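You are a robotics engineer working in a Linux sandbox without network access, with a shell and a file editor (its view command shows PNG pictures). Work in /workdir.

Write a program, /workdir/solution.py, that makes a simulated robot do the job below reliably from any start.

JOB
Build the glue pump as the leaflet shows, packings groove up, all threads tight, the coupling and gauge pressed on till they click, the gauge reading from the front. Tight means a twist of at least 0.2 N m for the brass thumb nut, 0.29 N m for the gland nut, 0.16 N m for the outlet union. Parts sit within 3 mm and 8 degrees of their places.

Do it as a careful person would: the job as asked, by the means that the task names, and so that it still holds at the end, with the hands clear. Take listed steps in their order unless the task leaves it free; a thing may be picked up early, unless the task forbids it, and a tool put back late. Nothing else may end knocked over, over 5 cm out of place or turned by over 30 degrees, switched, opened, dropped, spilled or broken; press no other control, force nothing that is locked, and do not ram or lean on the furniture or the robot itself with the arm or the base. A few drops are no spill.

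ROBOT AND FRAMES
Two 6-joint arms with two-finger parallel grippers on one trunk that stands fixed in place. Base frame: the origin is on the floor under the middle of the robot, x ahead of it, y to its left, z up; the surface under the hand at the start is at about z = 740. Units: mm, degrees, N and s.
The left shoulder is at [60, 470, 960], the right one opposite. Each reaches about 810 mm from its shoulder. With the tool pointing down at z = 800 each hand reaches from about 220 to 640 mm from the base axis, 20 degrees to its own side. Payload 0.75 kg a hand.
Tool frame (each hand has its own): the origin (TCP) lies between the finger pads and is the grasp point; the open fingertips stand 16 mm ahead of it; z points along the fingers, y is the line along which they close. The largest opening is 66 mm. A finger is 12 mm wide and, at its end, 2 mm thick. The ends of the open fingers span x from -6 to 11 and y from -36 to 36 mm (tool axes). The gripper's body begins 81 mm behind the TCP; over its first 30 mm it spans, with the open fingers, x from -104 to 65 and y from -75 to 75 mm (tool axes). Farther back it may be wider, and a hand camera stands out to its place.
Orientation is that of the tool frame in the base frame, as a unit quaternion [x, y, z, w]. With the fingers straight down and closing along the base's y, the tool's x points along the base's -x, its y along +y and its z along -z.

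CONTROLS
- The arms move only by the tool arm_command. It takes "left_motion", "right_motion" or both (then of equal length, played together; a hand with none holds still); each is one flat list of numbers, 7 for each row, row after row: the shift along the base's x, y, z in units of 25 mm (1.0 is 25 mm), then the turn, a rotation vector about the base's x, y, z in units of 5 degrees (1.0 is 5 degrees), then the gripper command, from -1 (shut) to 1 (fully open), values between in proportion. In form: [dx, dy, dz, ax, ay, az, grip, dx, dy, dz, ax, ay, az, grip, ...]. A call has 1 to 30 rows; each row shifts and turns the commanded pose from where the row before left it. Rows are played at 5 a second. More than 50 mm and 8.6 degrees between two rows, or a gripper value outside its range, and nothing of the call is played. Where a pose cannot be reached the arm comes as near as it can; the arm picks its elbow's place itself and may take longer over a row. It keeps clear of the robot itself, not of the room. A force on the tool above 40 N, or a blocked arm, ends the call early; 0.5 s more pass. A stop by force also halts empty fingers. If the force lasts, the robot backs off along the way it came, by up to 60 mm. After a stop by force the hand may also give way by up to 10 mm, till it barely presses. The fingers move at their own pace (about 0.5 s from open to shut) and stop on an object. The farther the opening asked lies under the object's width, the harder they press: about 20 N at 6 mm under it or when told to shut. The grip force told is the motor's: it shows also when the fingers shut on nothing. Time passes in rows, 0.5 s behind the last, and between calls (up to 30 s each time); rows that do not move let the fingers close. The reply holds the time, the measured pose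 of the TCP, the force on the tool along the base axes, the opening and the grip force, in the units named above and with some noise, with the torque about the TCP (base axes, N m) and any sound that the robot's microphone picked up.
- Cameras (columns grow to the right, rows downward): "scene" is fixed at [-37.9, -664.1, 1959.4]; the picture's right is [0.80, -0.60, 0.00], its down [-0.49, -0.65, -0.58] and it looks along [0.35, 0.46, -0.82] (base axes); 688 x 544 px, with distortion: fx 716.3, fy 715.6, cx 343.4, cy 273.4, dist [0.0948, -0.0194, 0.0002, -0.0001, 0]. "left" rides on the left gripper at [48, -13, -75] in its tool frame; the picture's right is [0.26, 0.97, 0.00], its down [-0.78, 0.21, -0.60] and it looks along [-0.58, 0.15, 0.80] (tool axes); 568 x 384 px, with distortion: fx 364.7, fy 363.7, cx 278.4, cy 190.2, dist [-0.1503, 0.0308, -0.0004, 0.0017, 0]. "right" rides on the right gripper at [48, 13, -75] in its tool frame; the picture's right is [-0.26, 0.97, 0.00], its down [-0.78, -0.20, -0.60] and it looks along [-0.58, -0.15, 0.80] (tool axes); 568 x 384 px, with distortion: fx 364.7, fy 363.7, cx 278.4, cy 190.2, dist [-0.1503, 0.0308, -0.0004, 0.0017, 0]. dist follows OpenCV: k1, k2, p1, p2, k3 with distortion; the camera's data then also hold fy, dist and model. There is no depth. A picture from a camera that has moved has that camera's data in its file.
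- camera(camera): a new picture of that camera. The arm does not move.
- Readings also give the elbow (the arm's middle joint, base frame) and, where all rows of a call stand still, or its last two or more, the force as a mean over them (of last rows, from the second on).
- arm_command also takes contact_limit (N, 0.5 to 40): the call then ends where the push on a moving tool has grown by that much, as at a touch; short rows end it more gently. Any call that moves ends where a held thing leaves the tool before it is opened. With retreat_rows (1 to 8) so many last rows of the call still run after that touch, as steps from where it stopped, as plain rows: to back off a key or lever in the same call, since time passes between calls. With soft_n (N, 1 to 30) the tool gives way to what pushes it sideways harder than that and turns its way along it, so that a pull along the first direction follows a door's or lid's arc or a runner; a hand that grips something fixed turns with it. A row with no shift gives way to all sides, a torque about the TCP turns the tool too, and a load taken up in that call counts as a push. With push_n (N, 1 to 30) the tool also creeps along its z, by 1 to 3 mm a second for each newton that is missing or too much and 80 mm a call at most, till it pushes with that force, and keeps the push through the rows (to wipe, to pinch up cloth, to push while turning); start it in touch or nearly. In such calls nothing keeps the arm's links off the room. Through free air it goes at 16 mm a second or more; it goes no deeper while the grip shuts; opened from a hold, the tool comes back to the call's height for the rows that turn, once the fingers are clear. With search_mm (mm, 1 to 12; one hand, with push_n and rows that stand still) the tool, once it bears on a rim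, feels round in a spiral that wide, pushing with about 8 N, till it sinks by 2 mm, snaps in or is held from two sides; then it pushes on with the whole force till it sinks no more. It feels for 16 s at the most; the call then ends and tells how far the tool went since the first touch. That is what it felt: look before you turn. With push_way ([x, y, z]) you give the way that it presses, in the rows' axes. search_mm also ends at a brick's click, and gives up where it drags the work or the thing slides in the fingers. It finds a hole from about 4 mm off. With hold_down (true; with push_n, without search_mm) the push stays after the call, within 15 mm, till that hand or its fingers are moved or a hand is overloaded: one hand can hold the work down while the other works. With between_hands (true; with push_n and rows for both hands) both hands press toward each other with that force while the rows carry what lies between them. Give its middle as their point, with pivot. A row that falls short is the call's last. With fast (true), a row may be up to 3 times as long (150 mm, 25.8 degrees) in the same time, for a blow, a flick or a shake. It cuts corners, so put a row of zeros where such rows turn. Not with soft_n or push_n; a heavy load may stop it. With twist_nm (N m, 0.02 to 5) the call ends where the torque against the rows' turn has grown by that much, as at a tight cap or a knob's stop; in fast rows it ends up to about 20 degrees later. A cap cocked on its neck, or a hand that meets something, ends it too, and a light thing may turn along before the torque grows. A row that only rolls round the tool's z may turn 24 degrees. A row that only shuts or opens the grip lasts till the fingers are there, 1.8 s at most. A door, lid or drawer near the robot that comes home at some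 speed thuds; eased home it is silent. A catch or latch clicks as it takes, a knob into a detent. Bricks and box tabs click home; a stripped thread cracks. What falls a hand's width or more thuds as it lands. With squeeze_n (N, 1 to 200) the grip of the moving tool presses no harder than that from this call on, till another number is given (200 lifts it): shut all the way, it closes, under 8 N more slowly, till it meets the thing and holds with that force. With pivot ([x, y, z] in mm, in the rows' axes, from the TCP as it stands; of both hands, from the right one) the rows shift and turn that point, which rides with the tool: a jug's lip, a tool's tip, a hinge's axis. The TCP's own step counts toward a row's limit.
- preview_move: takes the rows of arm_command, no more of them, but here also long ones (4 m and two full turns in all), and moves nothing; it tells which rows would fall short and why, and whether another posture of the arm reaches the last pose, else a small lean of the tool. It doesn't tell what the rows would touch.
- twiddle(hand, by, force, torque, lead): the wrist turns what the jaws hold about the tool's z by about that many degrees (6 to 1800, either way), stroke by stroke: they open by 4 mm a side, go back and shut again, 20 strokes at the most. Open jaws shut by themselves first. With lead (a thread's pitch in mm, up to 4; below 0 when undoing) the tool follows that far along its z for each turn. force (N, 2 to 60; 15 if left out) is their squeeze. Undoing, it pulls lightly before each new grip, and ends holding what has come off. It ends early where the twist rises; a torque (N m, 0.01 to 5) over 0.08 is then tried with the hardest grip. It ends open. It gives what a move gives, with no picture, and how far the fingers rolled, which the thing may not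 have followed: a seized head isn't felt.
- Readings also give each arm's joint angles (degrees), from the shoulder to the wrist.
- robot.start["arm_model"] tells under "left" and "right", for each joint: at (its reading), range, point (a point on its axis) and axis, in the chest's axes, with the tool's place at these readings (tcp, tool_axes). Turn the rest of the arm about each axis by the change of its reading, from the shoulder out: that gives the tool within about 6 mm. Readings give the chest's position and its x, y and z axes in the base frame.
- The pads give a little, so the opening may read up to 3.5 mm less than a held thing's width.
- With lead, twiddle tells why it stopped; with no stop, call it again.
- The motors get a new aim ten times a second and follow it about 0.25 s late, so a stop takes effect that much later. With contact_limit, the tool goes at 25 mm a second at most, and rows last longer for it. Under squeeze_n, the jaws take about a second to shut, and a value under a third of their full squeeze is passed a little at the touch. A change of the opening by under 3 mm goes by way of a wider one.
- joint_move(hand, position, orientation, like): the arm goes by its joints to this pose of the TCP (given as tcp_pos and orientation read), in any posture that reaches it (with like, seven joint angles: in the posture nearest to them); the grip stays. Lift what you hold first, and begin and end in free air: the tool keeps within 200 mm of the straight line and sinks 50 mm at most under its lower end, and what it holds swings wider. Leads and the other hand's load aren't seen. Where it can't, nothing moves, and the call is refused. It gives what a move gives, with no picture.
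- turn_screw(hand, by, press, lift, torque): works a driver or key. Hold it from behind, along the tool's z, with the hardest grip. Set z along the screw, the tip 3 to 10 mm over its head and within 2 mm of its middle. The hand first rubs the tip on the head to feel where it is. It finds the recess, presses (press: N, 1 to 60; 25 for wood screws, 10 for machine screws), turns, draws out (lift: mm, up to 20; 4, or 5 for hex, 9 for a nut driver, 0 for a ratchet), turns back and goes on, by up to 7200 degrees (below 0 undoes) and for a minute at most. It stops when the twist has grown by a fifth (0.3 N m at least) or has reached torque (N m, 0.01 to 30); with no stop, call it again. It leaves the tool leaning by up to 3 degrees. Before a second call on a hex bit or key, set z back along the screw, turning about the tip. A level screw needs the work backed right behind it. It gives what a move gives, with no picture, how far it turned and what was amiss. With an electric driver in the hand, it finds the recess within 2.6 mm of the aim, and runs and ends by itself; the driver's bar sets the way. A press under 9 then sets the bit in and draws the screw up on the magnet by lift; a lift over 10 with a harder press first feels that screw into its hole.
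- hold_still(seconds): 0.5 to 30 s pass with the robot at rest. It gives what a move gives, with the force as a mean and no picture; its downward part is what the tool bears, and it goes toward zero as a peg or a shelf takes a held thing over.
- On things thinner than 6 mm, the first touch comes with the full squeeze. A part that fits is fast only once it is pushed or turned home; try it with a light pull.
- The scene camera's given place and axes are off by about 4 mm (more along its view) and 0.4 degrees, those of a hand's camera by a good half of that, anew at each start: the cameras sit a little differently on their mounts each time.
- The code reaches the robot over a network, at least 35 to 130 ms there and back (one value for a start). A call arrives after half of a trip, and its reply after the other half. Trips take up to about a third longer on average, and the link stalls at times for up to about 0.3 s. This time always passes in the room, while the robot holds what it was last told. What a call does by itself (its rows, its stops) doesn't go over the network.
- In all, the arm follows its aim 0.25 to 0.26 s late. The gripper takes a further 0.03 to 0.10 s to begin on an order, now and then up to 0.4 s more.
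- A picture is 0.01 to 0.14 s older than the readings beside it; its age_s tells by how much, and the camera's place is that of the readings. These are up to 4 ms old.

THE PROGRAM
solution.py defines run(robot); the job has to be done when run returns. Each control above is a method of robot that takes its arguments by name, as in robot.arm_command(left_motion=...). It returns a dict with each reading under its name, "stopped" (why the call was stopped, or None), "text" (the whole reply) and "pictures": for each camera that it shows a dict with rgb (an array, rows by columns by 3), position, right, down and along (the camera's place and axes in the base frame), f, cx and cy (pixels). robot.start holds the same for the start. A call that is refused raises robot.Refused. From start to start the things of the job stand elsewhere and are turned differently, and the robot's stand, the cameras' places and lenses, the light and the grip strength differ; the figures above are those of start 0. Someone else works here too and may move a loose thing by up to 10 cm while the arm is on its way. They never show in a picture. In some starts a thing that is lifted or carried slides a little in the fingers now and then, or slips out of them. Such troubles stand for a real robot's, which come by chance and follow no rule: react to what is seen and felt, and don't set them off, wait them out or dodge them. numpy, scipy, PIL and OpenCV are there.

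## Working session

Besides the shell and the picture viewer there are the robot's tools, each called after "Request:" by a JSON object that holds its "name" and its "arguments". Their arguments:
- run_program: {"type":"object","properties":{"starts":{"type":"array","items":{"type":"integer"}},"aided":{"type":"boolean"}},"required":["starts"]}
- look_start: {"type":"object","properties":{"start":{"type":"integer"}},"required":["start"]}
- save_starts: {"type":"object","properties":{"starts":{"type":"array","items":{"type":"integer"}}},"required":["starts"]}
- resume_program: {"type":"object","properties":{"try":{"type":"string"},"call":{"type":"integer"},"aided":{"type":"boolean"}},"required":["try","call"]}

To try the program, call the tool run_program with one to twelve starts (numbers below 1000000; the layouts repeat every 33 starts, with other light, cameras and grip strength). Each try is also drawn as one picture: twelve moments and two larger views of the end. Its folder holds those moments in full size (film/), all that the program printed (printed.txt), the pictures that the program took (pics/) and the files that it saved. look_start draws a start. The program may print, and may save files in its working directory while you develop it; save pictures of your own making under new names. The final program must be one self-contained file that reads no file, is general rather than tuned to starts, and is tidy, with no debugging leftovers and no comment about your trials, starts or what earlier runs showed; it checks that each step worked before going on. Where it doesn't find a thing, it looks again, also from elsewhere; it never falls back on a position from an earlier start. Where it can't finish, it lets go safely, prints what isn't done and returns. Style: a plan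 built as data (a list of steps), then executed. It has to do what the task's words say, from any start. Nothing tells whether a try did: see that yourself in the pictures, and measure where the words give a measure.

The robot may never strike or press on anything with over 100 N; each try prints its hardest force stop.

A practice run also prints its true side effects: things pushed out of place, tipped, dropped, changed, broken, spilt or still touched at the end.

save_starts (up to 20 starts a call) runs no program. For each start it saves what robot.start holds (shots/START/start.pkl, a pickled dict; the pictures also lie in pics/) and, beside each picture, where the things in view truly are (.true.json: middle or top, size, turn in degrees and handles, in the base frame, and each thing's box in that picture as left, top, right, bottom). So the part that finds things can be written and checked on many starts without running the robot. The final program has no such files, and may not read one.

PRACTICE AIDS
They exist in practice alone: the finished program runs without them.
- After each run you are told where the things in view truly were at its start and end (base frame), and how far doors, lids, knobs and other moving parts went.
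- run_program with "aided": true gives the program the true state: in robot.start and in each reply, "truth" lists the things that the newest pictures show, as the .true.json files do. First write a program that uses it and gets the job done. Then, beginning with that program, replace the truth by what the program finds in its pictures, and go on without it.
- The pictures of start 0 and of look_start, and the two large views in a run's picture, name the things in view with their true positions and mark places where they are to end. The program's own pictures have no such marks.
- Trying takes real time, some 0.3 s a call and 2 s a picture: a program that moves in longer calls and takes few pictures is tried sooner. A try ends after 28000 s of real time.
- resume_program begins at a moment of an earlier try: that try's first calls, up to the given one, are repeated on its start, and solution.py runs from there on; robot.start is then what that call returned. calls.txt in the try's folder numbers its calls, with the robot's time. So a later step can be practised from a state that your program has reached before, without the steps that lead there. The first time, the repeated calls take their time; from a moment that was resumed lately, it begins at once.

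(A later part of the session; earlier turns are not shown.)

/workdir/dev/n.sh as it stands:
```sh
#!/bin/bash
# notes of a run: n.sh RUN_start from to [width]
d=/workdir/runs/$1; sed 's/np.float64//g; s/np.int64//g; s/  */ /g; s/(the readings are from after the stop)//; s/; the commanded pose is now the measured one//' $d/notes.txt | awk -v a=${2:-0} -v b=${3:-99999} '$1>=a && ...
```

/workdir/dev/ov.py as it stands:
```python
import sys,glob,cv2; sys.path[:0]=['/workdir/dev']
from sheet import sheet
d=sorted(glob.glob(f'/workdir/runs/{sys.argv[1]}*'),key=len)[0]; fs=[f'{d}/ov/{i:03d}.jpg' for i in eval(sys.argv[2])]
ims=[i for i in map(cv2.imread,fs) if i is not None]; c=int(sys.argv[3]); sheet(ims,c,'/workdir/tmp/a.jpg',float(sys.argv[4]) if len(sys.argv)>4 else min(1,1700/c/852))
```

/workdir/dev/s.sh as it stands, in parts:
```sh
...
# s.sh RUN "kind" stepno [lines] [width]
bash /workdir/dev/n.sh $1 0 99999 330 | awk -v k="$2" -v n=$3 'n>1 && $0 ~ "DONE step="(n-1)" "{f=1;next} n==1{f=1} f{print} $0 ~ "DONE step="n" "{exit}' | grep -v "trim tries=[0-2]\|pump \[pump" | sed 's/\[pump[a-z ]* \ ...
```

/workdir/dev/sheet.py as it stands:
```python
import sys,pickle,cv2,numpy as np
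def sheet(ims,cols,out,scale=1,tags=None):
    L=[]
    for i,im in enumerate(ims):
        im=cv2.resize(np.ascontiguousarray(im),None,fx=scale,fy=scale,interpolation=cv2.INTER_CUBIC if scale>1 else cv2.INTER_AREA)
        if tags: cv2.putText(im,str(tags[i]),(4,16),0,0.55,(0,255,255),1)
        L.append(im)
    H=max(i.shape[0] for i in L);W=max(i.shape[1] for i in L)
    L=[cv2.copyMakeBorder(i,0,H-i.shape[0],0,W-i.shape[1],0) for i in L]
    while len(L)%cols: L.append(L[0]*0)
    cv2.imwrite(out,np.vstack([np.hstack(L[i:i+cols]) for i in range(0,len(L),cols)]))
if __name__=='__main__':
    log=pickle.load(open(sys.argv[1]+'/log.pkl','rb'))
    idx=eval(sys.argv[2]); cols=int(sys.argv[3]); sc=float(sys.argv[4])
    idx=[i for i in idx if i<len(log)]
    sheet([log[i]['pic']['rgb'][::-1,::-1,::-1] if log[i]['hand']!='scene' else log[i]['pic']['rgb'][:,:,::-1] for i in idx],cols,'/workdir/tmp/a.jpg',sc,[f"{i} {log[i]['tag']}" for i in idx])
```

```bash
cd /workdir; for s in 1 4 9 11 16 26 31 35 57 60; do echo "=== $s"; bash dev/n.sh 036_start$s 0 9999 400 | grep "gauge\|press \|heard" | grep -v "^[0-9]* pump\|coupling" | sed 's/\[pump[a-z ]* \[[^]]*\] \(s[0-9.]*\)[^]]*\]//; s/\[[a-z][a-z ]* \[[^]]*\] \(s[0-9.]*\) \(v[0-9.]*\)\]/\1 \2/; s/all=.*truth//' | grep -v " press " | cut -c1-150; done; python3 dev/ov.py 036_start57 "[6,7,8,10]" 2
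```

```text
=== 1
1199 plan kind=gauge arm=right lean=8 cost=1.77 relay=[310.0 10.0 740.0]
1201 pick s0.66 v1.00 moved=[1.1 0.1 0.0] yaw=-193.00 tilt=0.00 truth= #127
1211 plan kind=gauge arm=left lean=0 cost=5.05 relay=None
1214 pick s0.66 v1.00 moved=[ 0.5 -3.3 -0.0] yaw=-156.00 tilt=0.00 truth= #128
1226 held s0.74 v0.74 moved=[ 1.0 0.4 -1.0] tilt=[0.1 0.1 0.2] #129
1239 inspect s0.42 v1.00  d=[-0.3 -0.2 5.5] tilt=0.00 = #132
1251 inspect s0.35 v1.00  d=[ 0.4 1.3 -1.1] tilt=0.00 = #134
=== 4
1204 plan kind=gauge arm=right lean=0 cost=0.93 relay=[290.0 -10.0 740.0]
1208 pick s0.67 v1.00 moved=[-0.4 0.5 -0.0] yaw=-51.00 tilt=0.00 truth= #133
1219 plan kind=gauge arm=left lean=8 cost=6.01 relay=None
1222 pick s0.76 v1.00 moved=[-1.3 -1.9 0.0] yaw=-47.00 tilt=0.00 truth= #134
1229 held s0.76 v0.76 moved=[-0.3 0.3 -0.4] tilt=[ 0.2 -0.7 -0.3] #135
1247 inspect s0.39 v1.00  d=[-0.9 0.5 6.1] tilt=0.00 = #138
1257 inspect s0.31 v1.00  d=[-0.2 0.8 -0.5] tilt=0.00 = #140
1259 inspect s0.81 v1.00  d=[-0.1 0.8 -0.6] tilt=0.00 = #142
1263 inspect s0.30 v1.00  d=[-0.2 0.8 -0.1] tilt=0.00 = #144
1265 inspect s0.78 v1.00  d=[-1.0 0.6 -0.6] tilt=0.00 = #146
1278 inspect s0.30 v1.00  d=[ 0.0 0.9 -0.3] tilt=0.00 = #148
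1280 inspect s0.80 v1.00  d=[-1.5 0.5 -0.6] tilt=0.00 = #150
=== 9
1200 plan kind=gauge arm=right lean=0 cost=3.91 relay=[290.0 -30.0 740.0]
1203 pick s0.57 v1.00 moved=[ 0.8 -0.3 -0.0] yaw=-72.00 tilt=0.00 truth= #138
1214 plan kind=gauge arm=left lean=-12 cost=66.38 relay=None
1218 pick s0.58 v1.00 moved=[-0.4 -1.2 -0.0] yaw=-224.00 tilt=0.00 truth= #139
1224 held s0.69 v0.77 moved=[-0.9 -0.4 0.1] tilt=[ 0.3 -0.9 -0.6] #140
1240 inspect s0.79 v0.91  d=[0.2 0.3 0.4] tilt=0.00 = #143
1249 inspect s0.78 v0.96  d=[ 0.6 0.0 -0.7] tilt=0.00 = #145
=== 11
1293 plan kind=gauge arm=right lean=15 cost=4.91 relay=[290.0 30.0 740.0]
1296 pick s0.65 v1.00 moved=[ 1.0 -0.8 -0.0] yaw=-116.00 tilt=0.00 truth= #148
1311 plan kind=gauge arm=left lean=0 cost=6.02 relay=None
1314 pick s0.53 v1.00 moved=[-1.0 -0.7 0.0] yaw=-83.00 tilt=0.00 truth= #149
1324 held s0.47 v0.77 moved=[ 1.8 0.6 -0.6] tilt=[-0.0 1.9 2.7] #150
1335 inspect s0.71 v1.00  d=[-0.2 0.3 -0.3] tilt=0.00 = #153
1348 inspect s0.73 v1.00  d=[-1.3 1.2 -1.9] tilt=0.00 = #155
=== 16
1220 plan kind=gauge arm=right lean=15 cost=2.42 relay=[ 550.0 -410.0 740.0]
1223 pick s0.47 v1.00 moved=[ 1.3 -0.5 -0.0] yaw=-100.00 tilt=0.00 truth= #107
1236 plan kind=gauge arm=right lean=8 cost=6.27 relay=None
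1239 pick s0.63 v1.00 moved=[-1.1 -1.8 -0.0] yaw=-100.00 tilt=0.00 truth= #108
1255 held s0.75 v0.75 moved=[0.1 0.6 0.6] tilt=[ 0.5 -0.3 0.8] #109
1273 inspect s0.62 v1.00  d=[-0.2 0.7 1.7] tilt=0.00 = #112
1292 inspect s0.61 v1.00  d=[1.4 0.5 0.7] tilt=0.00 = #114
=== 26
1494 plan kind=gauge arm=right lean=15 cost=2.47 relay=[290.0 30.0 740.0]
1498 pick s0.35 v1.00 moved=[ 0.8 0.1 -0.0] yaw=-117.00 tilt=0.00 truth= #137
1514 plan kind=gauge arm=left lean=0 cost=2.95 relay=None
1518 pick s0.69 v1.00 moved=[ 0.4 -0.6 -0.0] yaw=-82.00 tilt=0.00 truth= #138
1526 held s0.76 v0.76 moved=[-0.8 0.4 0.3] tilt=[-0.7 0.1 -0.2] #139
1539 inspect s0.45 v1.00  d=[ 0.1 -0.8 5.9] tilt=0.00 = #142
1549 inspect s0.33 v1.00  d=[ 0.1 1.0 -1.3] tilt=0.00 = #144
1551 inspect s0.81 v1.00  d=[-1.5 1.0 -1.2] tilt=0.00 = #146
1554 inspect s0.35 v1.00  d=[ 0.4 0.8 -1.1] tilt=0.00 = #148
1566 inspect s0.36 v1.00  d=[ 0.4 0.7 -1.0] tilt=0.00 = #150
=== 31
1432 plan kind=gauge arm=right lean=22 cost=9.51 relay=[330.0 70.0 740.0]
1435 pick s0.65 v1.00 moved=[ 0.1 -1.1 -0.0] yaw=84.00 tilt=0.00 truth= #121
1448 plan kind=gauge arm=left lean=-12 cost=11.48 relay=None
1452 pick s0.57 v1.00 moved=[ 0.3 -1.0 -0.0] yaw=-249.00 tilt=0.00 truth= #122
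1464 held s0.74 v0.79 moved=[-0.6 0.9 1.0] tilt=[-0.2 0.6 -0.0] #123
1484 inspect s0.61 v1.00  d=[0.3 1.1 1.3] tilt=0.00 = #126
1498 inspect s0.64 v1.00  d=[0.7 1.1 0.6] tilt=0.00 = #128
=== 35
1132 plan kind=gauge arm=right lean=15 cost=2.42 relay=[310.0 -10.0 740.0]
1135 pick s0.73 v1.00 moved=[ 0.6 -0.1 -0.0] yaw=-67.00 tilt=0.00 truth= #132
1144 plan kind=gauge arm=left lean=8 cost=6.84 relay=None
1147 pick s0.63 v1.00 moved=[-1.1 -1.3 0.0] yaw=-45.00 tilt=0.00 truth=gauge(304,-13,15 t0 y-43) #133
1153 held s0.71 v0.76 moved=[-0.5 0.1 -0.9] tilt=[ 0.2 -0.8 1.2] #134
1164 inspect s0.46 v1.00  d=[ 0.5 -1.1 6.1] tilt=0.00 =gauge(485,214,42 t0 y-123) #137
1176 inspect s0.42 v1.00  d=[-1.2 -1.1 4.9] tilt=0.00 =gauge(484,214,41 t0 y-130) #139
1179 inspect s0.45 v1.00  d=[-1.4 -1.4 5.3] tilt=0.00 =gauge(484,214,41 t0 y-130) #141
1188 inspect s0.46 v1.00  d=[-1.4 -1.5 5.1] tilt=0.00 =gauge(485,214,41 t0 y-133) #143
1191 inspect s0.45 v1.00  d=[-1.4 -1.3 5.2] tilt=0.00 =gauge(485,214,41 t0 y-133) #145
1200 inspect s0.45 v1.00  d=[-0.1 -1.1 4.4] tilt=0.00 =gauge(485,214,41 t0 y-133) #147
=== 57
1486 plan kind=gauge arm=right lean=22 cost=5.77 relay=[310.0 30.0 740.0]
1490 pick s0.60 v1.00 moved=[ 0.5 0.9 -0.0] yaw=-251.00 tilt=0.00 truth= #133
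1501 plan kind=gauge arm=left lean=0 cost=1.77 relay=None
1505 pick s0.68 v1.00 moved=[ 1.1 -0.7 -0.0] yaw=-194.00 tilt=0.00 truth=gauge(313,27,15 t0 y161) #134
1511 held s0.69 v0.77 moved=[0.5 0.3 0.3] tilt=[ 0.6 -0.1 1.1] #135
1523 inspect s0.77 v1.00  d=[ 0.3 0.5 -2.0] tilt=0.00 =gauge(503,198,42 t0 y-89) #138
1533 inspect s0.76 v1.00  d=[ 1.2 -0.2 -0.9] tilt=0.00 =gauge(503,198,41 t0 y-86) #140
=== 60
1095 plan kind=gauge arm=right lean=0 cost=1.01 relay=[290.0 -70.0 740.0]
1099 pick s0.66 v1.00 moved=[ 0.5 -0.8 0.0] yaw=-52.00 tilt=0.00 truth= #132
1114 plan kind=gauge arm=left lean=15 cost=18.65 relay=None
1117 pick s0.59 v1.00 moved=[-2.4 0.1 0.0] yaw=20.00 tilt=0.00 truth= #133
1126 held s0.49 v0.73 moved=[ 0.3 -0.5 0.8] tilt=[-0.5 -0.3 -1.3] #134
1140 inspect s0.37 v1.00  d=[-0.4 -0.1 5.2] tilt=0.00 = #137
1151 inspect s0.42 v1.00  d=[ 0.7 -0.7 4.1] tilt=0.00 = #139
1154 inspect s0.45 v1.00  d=[ 1.0 -1.1 3.9] tilt=0.00 = #141
1162 inspect s0.42 v1.00  d=[ 0.9 -0.2 3.8] tilt=0.00 = #143
```

View /workdir/tmp/a.jpg

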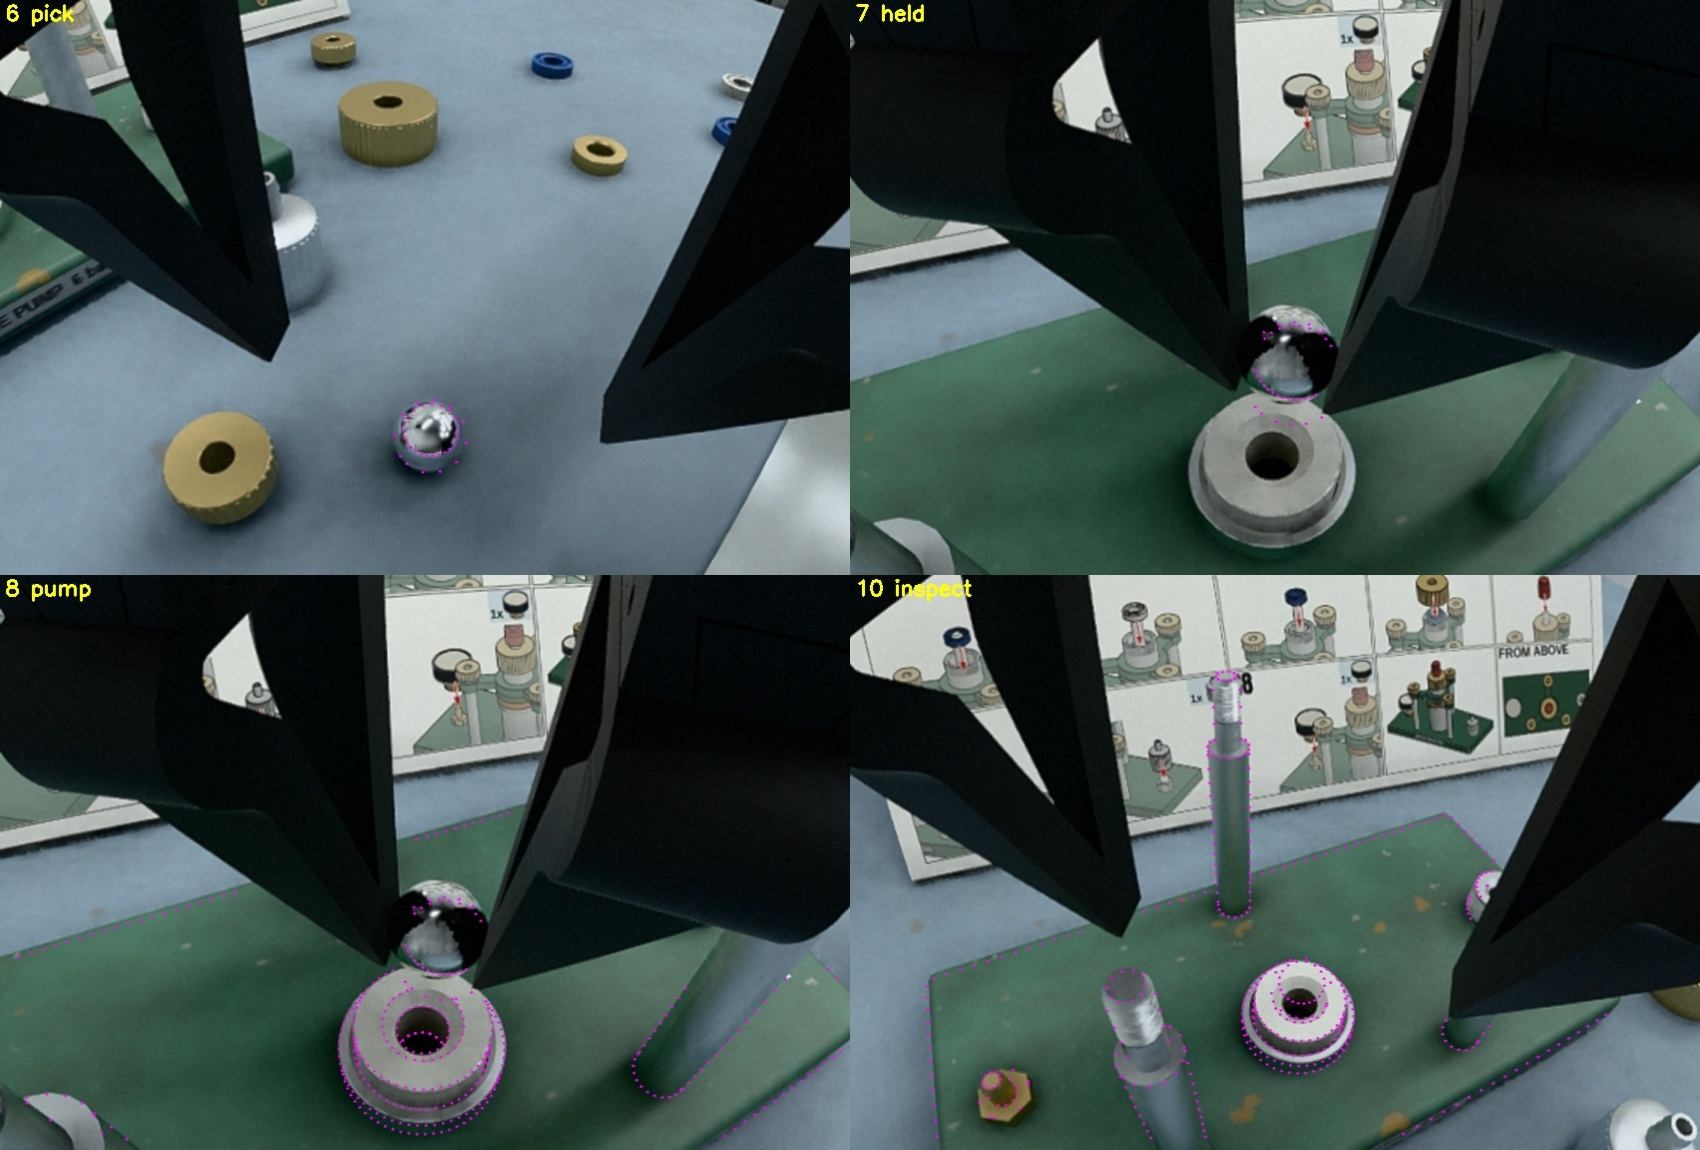

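```bash
cd /workdir; cp -r src src_v4; wc -l src/*; cat src/a_arm.py
```

```text
      0 src/__pycache__
    380 src/a_arm.py
    201 src/b_shapes.py
    259 src/c_sight.py
    278 src/d_world.py
    461 src/e_hands.py
    387 src/f_job.py
   1966 total
import re

import cv2
import numpy as np
from scipy import ndimage
from scipy.spatial.transform import Rotation

TABLE = 740.0
UP = np.array([0.0, 0.0, 1.0])
DOWN = np.diag([-1.0, 1.0, -1.0])
CIRCLE = np.array([(np.cos(angle), np.sin(angle), 0) for angle in np.arange(12) * np.pi / 6])
JOINTS = [0, 1, 3, 4, 5, 6]
WRIST = 200.0
REACH = 590.0
WIDEST = 66.0
norm = np.linalg.norm


class Trouble(Exception):
    """An attempt did not work."""


class Impasse(Exception):
    """Trying again would not help."""


class Stopped(Trouble):
    """A move ended early."""


def turn(vector):
    """Rotation matrix of a rotation vector in degrees."""
    return cv2.Rodrigues(np.radians(np.asarray(vector, float)))[0]


def spin(degrees):
    return turn([0, 0, degrees])


def turn_between(before, after):
    return Rotation.from_matrix(after @ before.T).as_rotvec(degrees=True)


def heading(vector):
    return np.degrees(np.arctan2(vector[1], vector[0]))


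def wrap(degrees, period=360):
    return (degrees + period / 2) % period - period / 2


def cross(a, b):
    return a[..., [1, 2, 0]] * b[..., [2, 0, 1]] - a[..., [2, 0, 1]] * b[..., [1, 2, 0]]


def hand_axes(bearing, lean=0.0):
    """Fingers down, camera looking toward bearing, fingertips leaning that way."""
    return spin(bearing) @ turn([0, -lean, 0]) @ DOWN


def squared(matrix):
    left, _, right = np.linalg.svd(np.array(matrix, float))
    return left @ right


def camera_axes(picture):
    return squared([picture["right"], picture["down"], picture["along"]]).T


# ------------------------------------------------------------------ the arms

class Arm:
    """Moves one hand to true poses, allowing for joint offsets and joint friction."""

    FRICTION = np.array([0.14, 1.2, 0.33, 0.15, 0.2, 0.3])
    SAG = np.array([0.0, -1.3, -0.45, 0.05, 0.1, 0.0])
    STIFFNESS = np.array([1350.0, 2300.0, 2700.0, 500.0, 750.0, 180.0])

    def __init__(self, robot, name, heard):
        self.robot, self.name, self.heard = robot, name, heard
        self.errors = np.zeros(15)  # joint offsets, camera shift, camera turn, shoulder shift
        model, chest = robot.start["arm_model"][name], np.array(robot.start["chest position"])
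        self.home = np.array(model["at"])[JOINTS]
        self.limits = np.array(model["range"])[JOINTS]
        self.points = np.array(model["point"])[JOINTS] + chest
        self.axes = np.array(model["axis"])[JOINTS]
        self.axes /= norm(self.axes, axis=1)[:, None]
        self.tool = np.array(model["tcp"]) + chest, squared(model["tool_axes"]).T
        self.shoulder, self.side = self.points[1], np.sign(self.points[1, 1])
        self.forearm = np.arange(40, 260, 25)[:, None] * np.sign(self.axes[3] @ (self.points[2] - self.points[4]))
        self.read(robot.start)
        (at, axes, _), picture = self.forward(self.joints), robot.start["pictures"][name]
        self.mount = axes.T @ (picture["position"] - at), axes.T @ camera_axes(picture)
        self.grip = self.opening
        self.sag, self.friction, self.wrist_lead = self.SAG.copy(), self.FRICTION.copy(), self.FRICTION.copy()
        self.doubt = np.array([np.diag([0.1 + 0.15 * f, 0.3 * f]) ** 2 for f in self.FRICTION])
        self.lose_aim()

    def forward(self, joints):
        """Tool position, tool axes and Jacobian (per radian) at these joint angles."""
        rotation, shift, axes, points = np.eye(3), np.zeros(3), [], []
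        for axis, point, angle in zip(self.axes, self.points, joints - self.home):
            axes.append(rotation @ axis)
            points.append(rotation @ point + shift)
            step = turn(axis * angle)
            shift = rotation @ (point - step @ point) + shift
            rotation = rotation @ step
        position, axes = rotation @ self.tool[0] + shift, np.array(axes)
        return position, rotation @ self.tool[1], np.c_[cross(axes, position - points), axes].T

    def inverse(self, position, axes, joints):
        joints = np.array(joints, float)
        for _ in range(40):
            at, turned, jacobian = self.forward(joints)
            miss = np.r_[position - at, np.radians(turn_between(turned, axes))]
            step = np.degrees(np.linalg.lstsq(jacobian, miss, rcond=None)[0])
            joints += step * min(1, 15 / (abs(step).max() + 1e-9))
            if abs(step).max() < 2e-3:
                return joints
        raise Trouble(f"the {self.name} hand does not reach {np.round(position)}")

    def read(self, reply):
        self.reply = reply
        self.read_pose = (np.array(reply[self.name + "_tcp_pos"]),
                          Rotation.from_quat(reply[self.name + "_orientation"]).as_matrix())
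        self.joints = np.array(reply[self.name + "_joint angles"])[JOINTS]
        at, _, jacobian = self.forward(self.joints)
        self.joints += np.degrees(np.linalg.pinv(jacobian[:3]) @ (self.read_pose[0] - at))
        self.opening = reply[self.name + "_opening"]
        self.listen(reply)

    def listen(self, reply):
        for sounds in re.findall(r"heard: (.*)", reply.get("text", "")):
            self.heard += re.findall(r"\w+", sounds)

    def truly(self, joints):
        position, axes, jacobian = self.forward(joints + self.errors[:6])
        return position + self.errors[12:], axes, jacobian

    def pose(self):
        """Where the tool truly is."""
        return self.truly(self.joints)[:2]

    def twist(self):
        """The twist about the upright that withstands a clockwise turn, less the last joint's friction."""
        along = self.pose()[1][:, 2]
        return (self.reply[self.name + "_wrist_torque"] @ along + self.friction[5] * self.STIFFNESS[5] / 1000) / along[2]

    def hull(self, joints, points):
        """These points of the tool, and the underside of the forearm, in the room."""
        position, axes, jacobian = self.truly(joints)
        under = position - WRIST * axes[:, 2] + self.forearm * jacobian[3:, 3] - 32 * UP
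        return np.vstack([position + points @ axes.T] + [under + side * jacobian[3:, 1] for side in (-22, 0, 22)])

    def solve(self, position, axes, near=None):
        """Motor angles that truly put the tool at this pose."""
        if near is None:
            out = position - WRIST * axes[:, 2] - self.shoulder
            roll = wrap(heading(axes[:, 1]) - 90 - heading(out))
            near = np.array([heading(out) * self.axes[0, 2], 20, 90, 0, 65, roll * np.sign(self.axes[5, 2])])
        return self.inverse(position - self.errors[12:], axes, near + self.errors[:6]) - self.errors[:6]

    def play(self, aims, rest=0, **options):
        """Sends motor angles as rows."""
        aims = list(aims) + [aims[-1]] * rest
        for first in range(0, len(aims), 30):
            rows, (at, turned, _) = [], self.forward(self.aim)
            for self.aim in aims[first:first + 30]:
                position, axes, _ = self.forward(self.aim)
                rows += [*(position - at) / 25, *turn_between(turned, axes) / 5, np.clip(self.grip / 33 - 1, -1, 1)]
                at, turned = position, axes
            try:
                self.read(self.robot.arm_command(**{self.name + "_motion": [float(v) for v in rows]}, **options))
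                stopped = self.reply["stopped"] or ("out of reach" in self.reply["text"] and "it fell short")
            except self.robot.Refused as refusal:
                stopped = refusal
            if stopped:
                self.lose_aim()
                raise Stopped(f"the {self.name} arm was stopped: {stopped}")
            if self.is_empty():
                raise Trouble(f"the {self.name} fingers are shut on nothing")

    def is_empty(self):
        return self.grip == 0 and self.opening < 1.2

    def lose_aim(self):
        """After a stop, the commanded pose is only roughly known."""
        self.aim, self.strain, self.way, self.sure = self.joints.copy(), np.zeros(6), np.zeros(6), False

    def regain_aim(self):
        """A move by the joints, to where the arm already is, sets the commanded pose exactly."""
        aim = self.joints + self.lead(self.joints, 0)
        position, axes, _ = self.forward(aim)
        try:
            self.read(self.robot.joint_move(hand=self.name, position=position.tolist(), like=self.reply[self.name + "_joint angles"],
                                            orientation=Rotation.from_matrix(axes).as_quat().tolist()))
            self.aim, self.way, self.sure = aim, np.zeros(6), True
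        except self.robot.Refused:
            self.sure = False

    def shares(self, joints):
        """The shares of the learnt sag and friction that each joint has in this posture."""
        position, axes, _ = self.forward(joints)
        reach = norm((position - WRIST * axes[:, 2] - self.shoulder)[:2])
        return np.array([[1, reach / 470, 1, 1, 1, 1], [1, 0.36 + reach / 800, 1, 1, 1, 1]])

    def lead(self, joints, way):
        """How far the command has to lie from these angles for the joints to move that way."""
        return (self.shares(joints) * [self.sag, way * self.friction]).sum(0)

    def slack_lead(self, share):
        """The present lead, cut back to a share of what it takes to move each joint."""
        return np.clip(self.aim - self.joints, self.lead(self.joints, -share), self.lead(self.joints, share))

    def go(self, path, rest=1, learn=True, **options):
        """Runs along motor angles, leading each joint by its friction."""
        before, last, lead, way, aims = self.joints, self.joints, self.slack_lead(0.7), np.zeros(6), []
        for joints in path:
            moving = abs(joints - last) > 0.04
            way = np.where(moving, np.sign(joints - last), way)
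            last = np.where(moving, joints, last)
            lead = np.where(moving, self.lead(joints, way), lead)
            aims.append(joints + lead)
        self.way, self.strain = way, np.zeros(6)
        self.play(self.split(aims, 3 if options.get("fast") else 1), rest, **options)
        self.doubt += np.diag([0.003, 0.002]) ** 2 * norm(self.joints[1:3] - before[1:3]) ** 2 + np.diag([2e-4, 1e-4])
        if learn and self.sure:
            self.learn_friction(way, self.joints - before)

    def learn_friction(self, way, moved):
        shares, surprises = self.shares(self.joints), self.aim - self.joints - self.lead(self.joints, way)
        for joint in np.flatnonzero(way):
            if abs(moved[joint]) > 0.06 or surprises[joint] * way[joint] > 0:
                sense, doubt = shares[:, joint] * [1, way[joint]], self.doubt[joint]
                gain = doubt @ sense / (sense @ doubt @ sense + 0.13 ** 2)
                self.sag[joint] += gain[0] * np.clip(surprises[joint], -1, 1)
                self.friction[joint] += gain[1] * np.clip(surprises[joint], -1, 1)
                doubt -= np.outer(gain, sense @ doubt)
        self.friction = np.clip(self.friction, 0.3 * self.FRICTION, 2.5 * self.FRICTION)

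    def relax(self):
        """Stops pressing, without moving."""
        self.way, self.strain = np.zeros(6), np.zeros(6)
        self.play(self.split([self.joints + self.slack_lead(0.5)]))

    def split(self, aims, stride=1):
        """Adds rows between aims that lie too far apart for one row."""
        rows, last = [], self.aim
        for aim in aims:
            (at, turned, _), (position, axes, _) = self.forward(last), self.forward(aim)
            count = int(max(norm(position - at) / 46, norm(turn_between(turned, axes)) / 8.2) / stride) + 1
            rows += list(np.linspace(last, aim, count + 1)[1:])
            last = aim
        return rows

    def line(self, position, axes, step=30.0, start=None):
        """Motor angles along a straight line that slows toward its end."""
        path = [self.joints if start is None else start]
        at, turned, _ = self.truly(path[0])
        rotation = turn_between(turned, axes)
        count = int(max(norm(position - at) / step, norm(rotation) / 6)) + 1
        shares = np.linspace(0, 1, count + 1)[1:]
        if norm(position - at) > 8:
            shares = np.r_[shares[:-1], 1 - 0.3 / count, 1]
        for share in shares:
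            path.append(self.solve(at + share * (position - at), turn(share * rotation) @ turned, path[-1]))
        return path[1:]

    def swing(self, position, axes, start=None):
        """Motor angles for a long move at height, around the shoulder."""
        start = self.joints if start is None else start
        at, goal = self.truly(start)[0], self.solve(position, axes)
        count = int(max(norm(position - at) / 38, abs(goal - start).max() / 7)) + 1
        path = []
        for share in np.r_[np.linspace(0, 1, count + 1)[1:-1], 1 - 0.3 / count]:
            joints = start + share * (goal - start)
            point, turned, _ = self.truly(joints)
            point[2] = at[2] + share * (position[2] - at[2])
            path.append(self.solve(self.within_reach(point, turned), turned, joints))
        return path + [goal]

    def within_reach(self, position, axes):
        """The position, drawn toward the shoulder as far as the arm's length asks."""
        out = position - WRIST * axes[:, 2] - self.shoulder
        spare = np.sqrt(max(REACH ** 2 - out[2] ** 2, 0)) / norm(out[:2])
        return position - np.r_[out[:2], 0] * max(1 - spare, 0)

    def rates(self, point):
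        """Where a point of the tool is, and how it moves for each degree of each joint."""
        position, axes, jacobian = self.truly(self.joints)
        return position + axes @ point, np.radians(jacobian[:3] + cross(jacobian[3:].T, axes @ point).T)

    def above(self, point, goal, height):
        """From where the shoulder alone would lower a point of the tool by that height onto goal."""
        rates = self.rates(point)[1][:, 1]
        return goal + rates * height / rates[2]

    def trim(self, point, goal, tolerance, arc=False):
        """Brings a point of the tool over goal, or onto the shoulder's arc through it.

        The joints stick and slip, so the wrist takes a run-up and tries till it comes to rest well.
        """
        for _ in range(8):
            at, rates = self.rates(point)
            miss = (self.above(point, goal, arc * (at - goal)[2]) - at)[:2]
            step = np.linalg.solve(rates[:2, 3:5], miss)
            off = abs(step) * norm(rates[:2, 3:5], axis=0) > tolerance
            if not off.any():
                break
            if norm(miss) > 5:
                position, axes = self.pose()
                self.go(self.line(position + [*miss, 0], axes))
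                continue
            way, target = np.r_[0, 0, 0, -1.0 * off, 0], self.joints + np.r_[0, 0, 0, step, 0]
            aim = np.where(way, target + self.lead(target, 0) + way * self.wrist_lead, self.aim)
            self.play([aim - way * share for share in (1.7, 1.7, 0.8, 0.2, 0)])
            self.way = np.where(way, way, self.way)
            self.wrist_lead += 0.5 * way * np.clip(target - self.joints, -0.5, 0.5)
        note("trim", tries=_, miss=miss)

    def nudge(self, step, rows):
        """A short move, in which joints that go on their way keep the lead that they were seen to need."""
        way = np.sign(step) * (abs(step) > 0.05)
        first = self.joints + np.where((way == 0) | (way == self.way), self.aim - self.joints, self.lead(self.joints, way))
        self.way = np.where(way, way, self.way)
        self.play(self.split(np.linspace(first, first + step * abs(way), rows + 1)[1:]), 1)

    def descend(self, point, goal):
        """Lowers a point of the tool onto goal with shoulder and wrist, or till it rests on something."""
        owed = 0.0
        for _ in range(5):
            at, rates = self.rates(point)
            drop = at[2] - goal[2]
            short = min(drop / 2, 0.08 * drop * (drop > 5) + 4 * (self.way[1] * rates[2, 1] >= 0))
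            if drop < 0.6 or owed > 9:
                break
            step = np.zeros(6)
            step[[1, 3, 4]] = np.linalg.solve(rates[:, [1, 3, 4]], goal + short * UP - at)
            self.nudge(step, int(drop / 5) + 2)
            owed += self.rates(point)[0][2] - goal[2] - short
        note("descend", tries=_, owed=owed, miss=self.rates(point)[0] - goal)
        if owed > 9:
            self.relax()

    def sink(self, depth, point):
        """Lowers a point of the tool with the shoulder alone, so that the wrist holds still if it meets something."""
        self.nudge(np.eye(6)[1] * -depth / self.rates(point)[1][2, 1], int(depth / 2.5) + 1)

    def correction(self, point, goal, most):
        """The turns of the wrist, so many degrees at the most, that bring a point of the tool over goal."""
        at, rates = self.rates(point)
        return np.clip(np.linalg.solve(rates[:2, 3:5], (goal - at)[:2]), -most, most)

    def wiggle(self, point, goal, width, roll=0.0):
        """Lets a point of the tool circle round goal and roll to and fro, widening and narrowing again; both in degrees."""
        centre = self.aim.copy()
        centre[3:] = (self.joints + self.strain + self.sag)[3:] + [*self.correction(point, goal, 1), 0]
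        shares = np.r_[np.linspace(0.35, 1, 15), np.linspace(0.9, 0, 9)]
        angles = np.arange(len(shares)) * np.pi / 3.5
        sway = shares * [width * np.cos(angles), width * np.sin(angles), roll * np.sin(0.6 * angles)]
        self.way[3:] = 0
        self.play(centre + sway.T @ np.eye(6)[3:])

    def push(self, point, goal, force):
        """Presses straight down with that force, while the wrist keeps a point of the tool over goal."""
        strain = self.forward(self.joints)[2][2] * -force / self.STIFFNESS
        aim = self.aim + strain - self.strain
        aim[1:3] = (self.joints + strain + self.lead(self.joints, np.eye(6)[1] * np.sign(strain)))[1:3]
        aim[3:5] += 0.8 * self.correction(point, goal, 0.4)
        self.strain = strain
        self.play(self.split(np.linspace(self.aim, aim, 3)[1:]), 1)

    def lift(self, height, step=30.0, **options):
        position, axes = self.pose()
        self.go(self.line(position + height * UP, axes, step), **options)

    def set_grip(self, opening, **options):
        self.grip = min(opening, WIDEST)
        self.doubt[1:3, 0, 0] += 0.03
        self.play([self.aim], **options)wc: src/__pycache__: Is a directory
```

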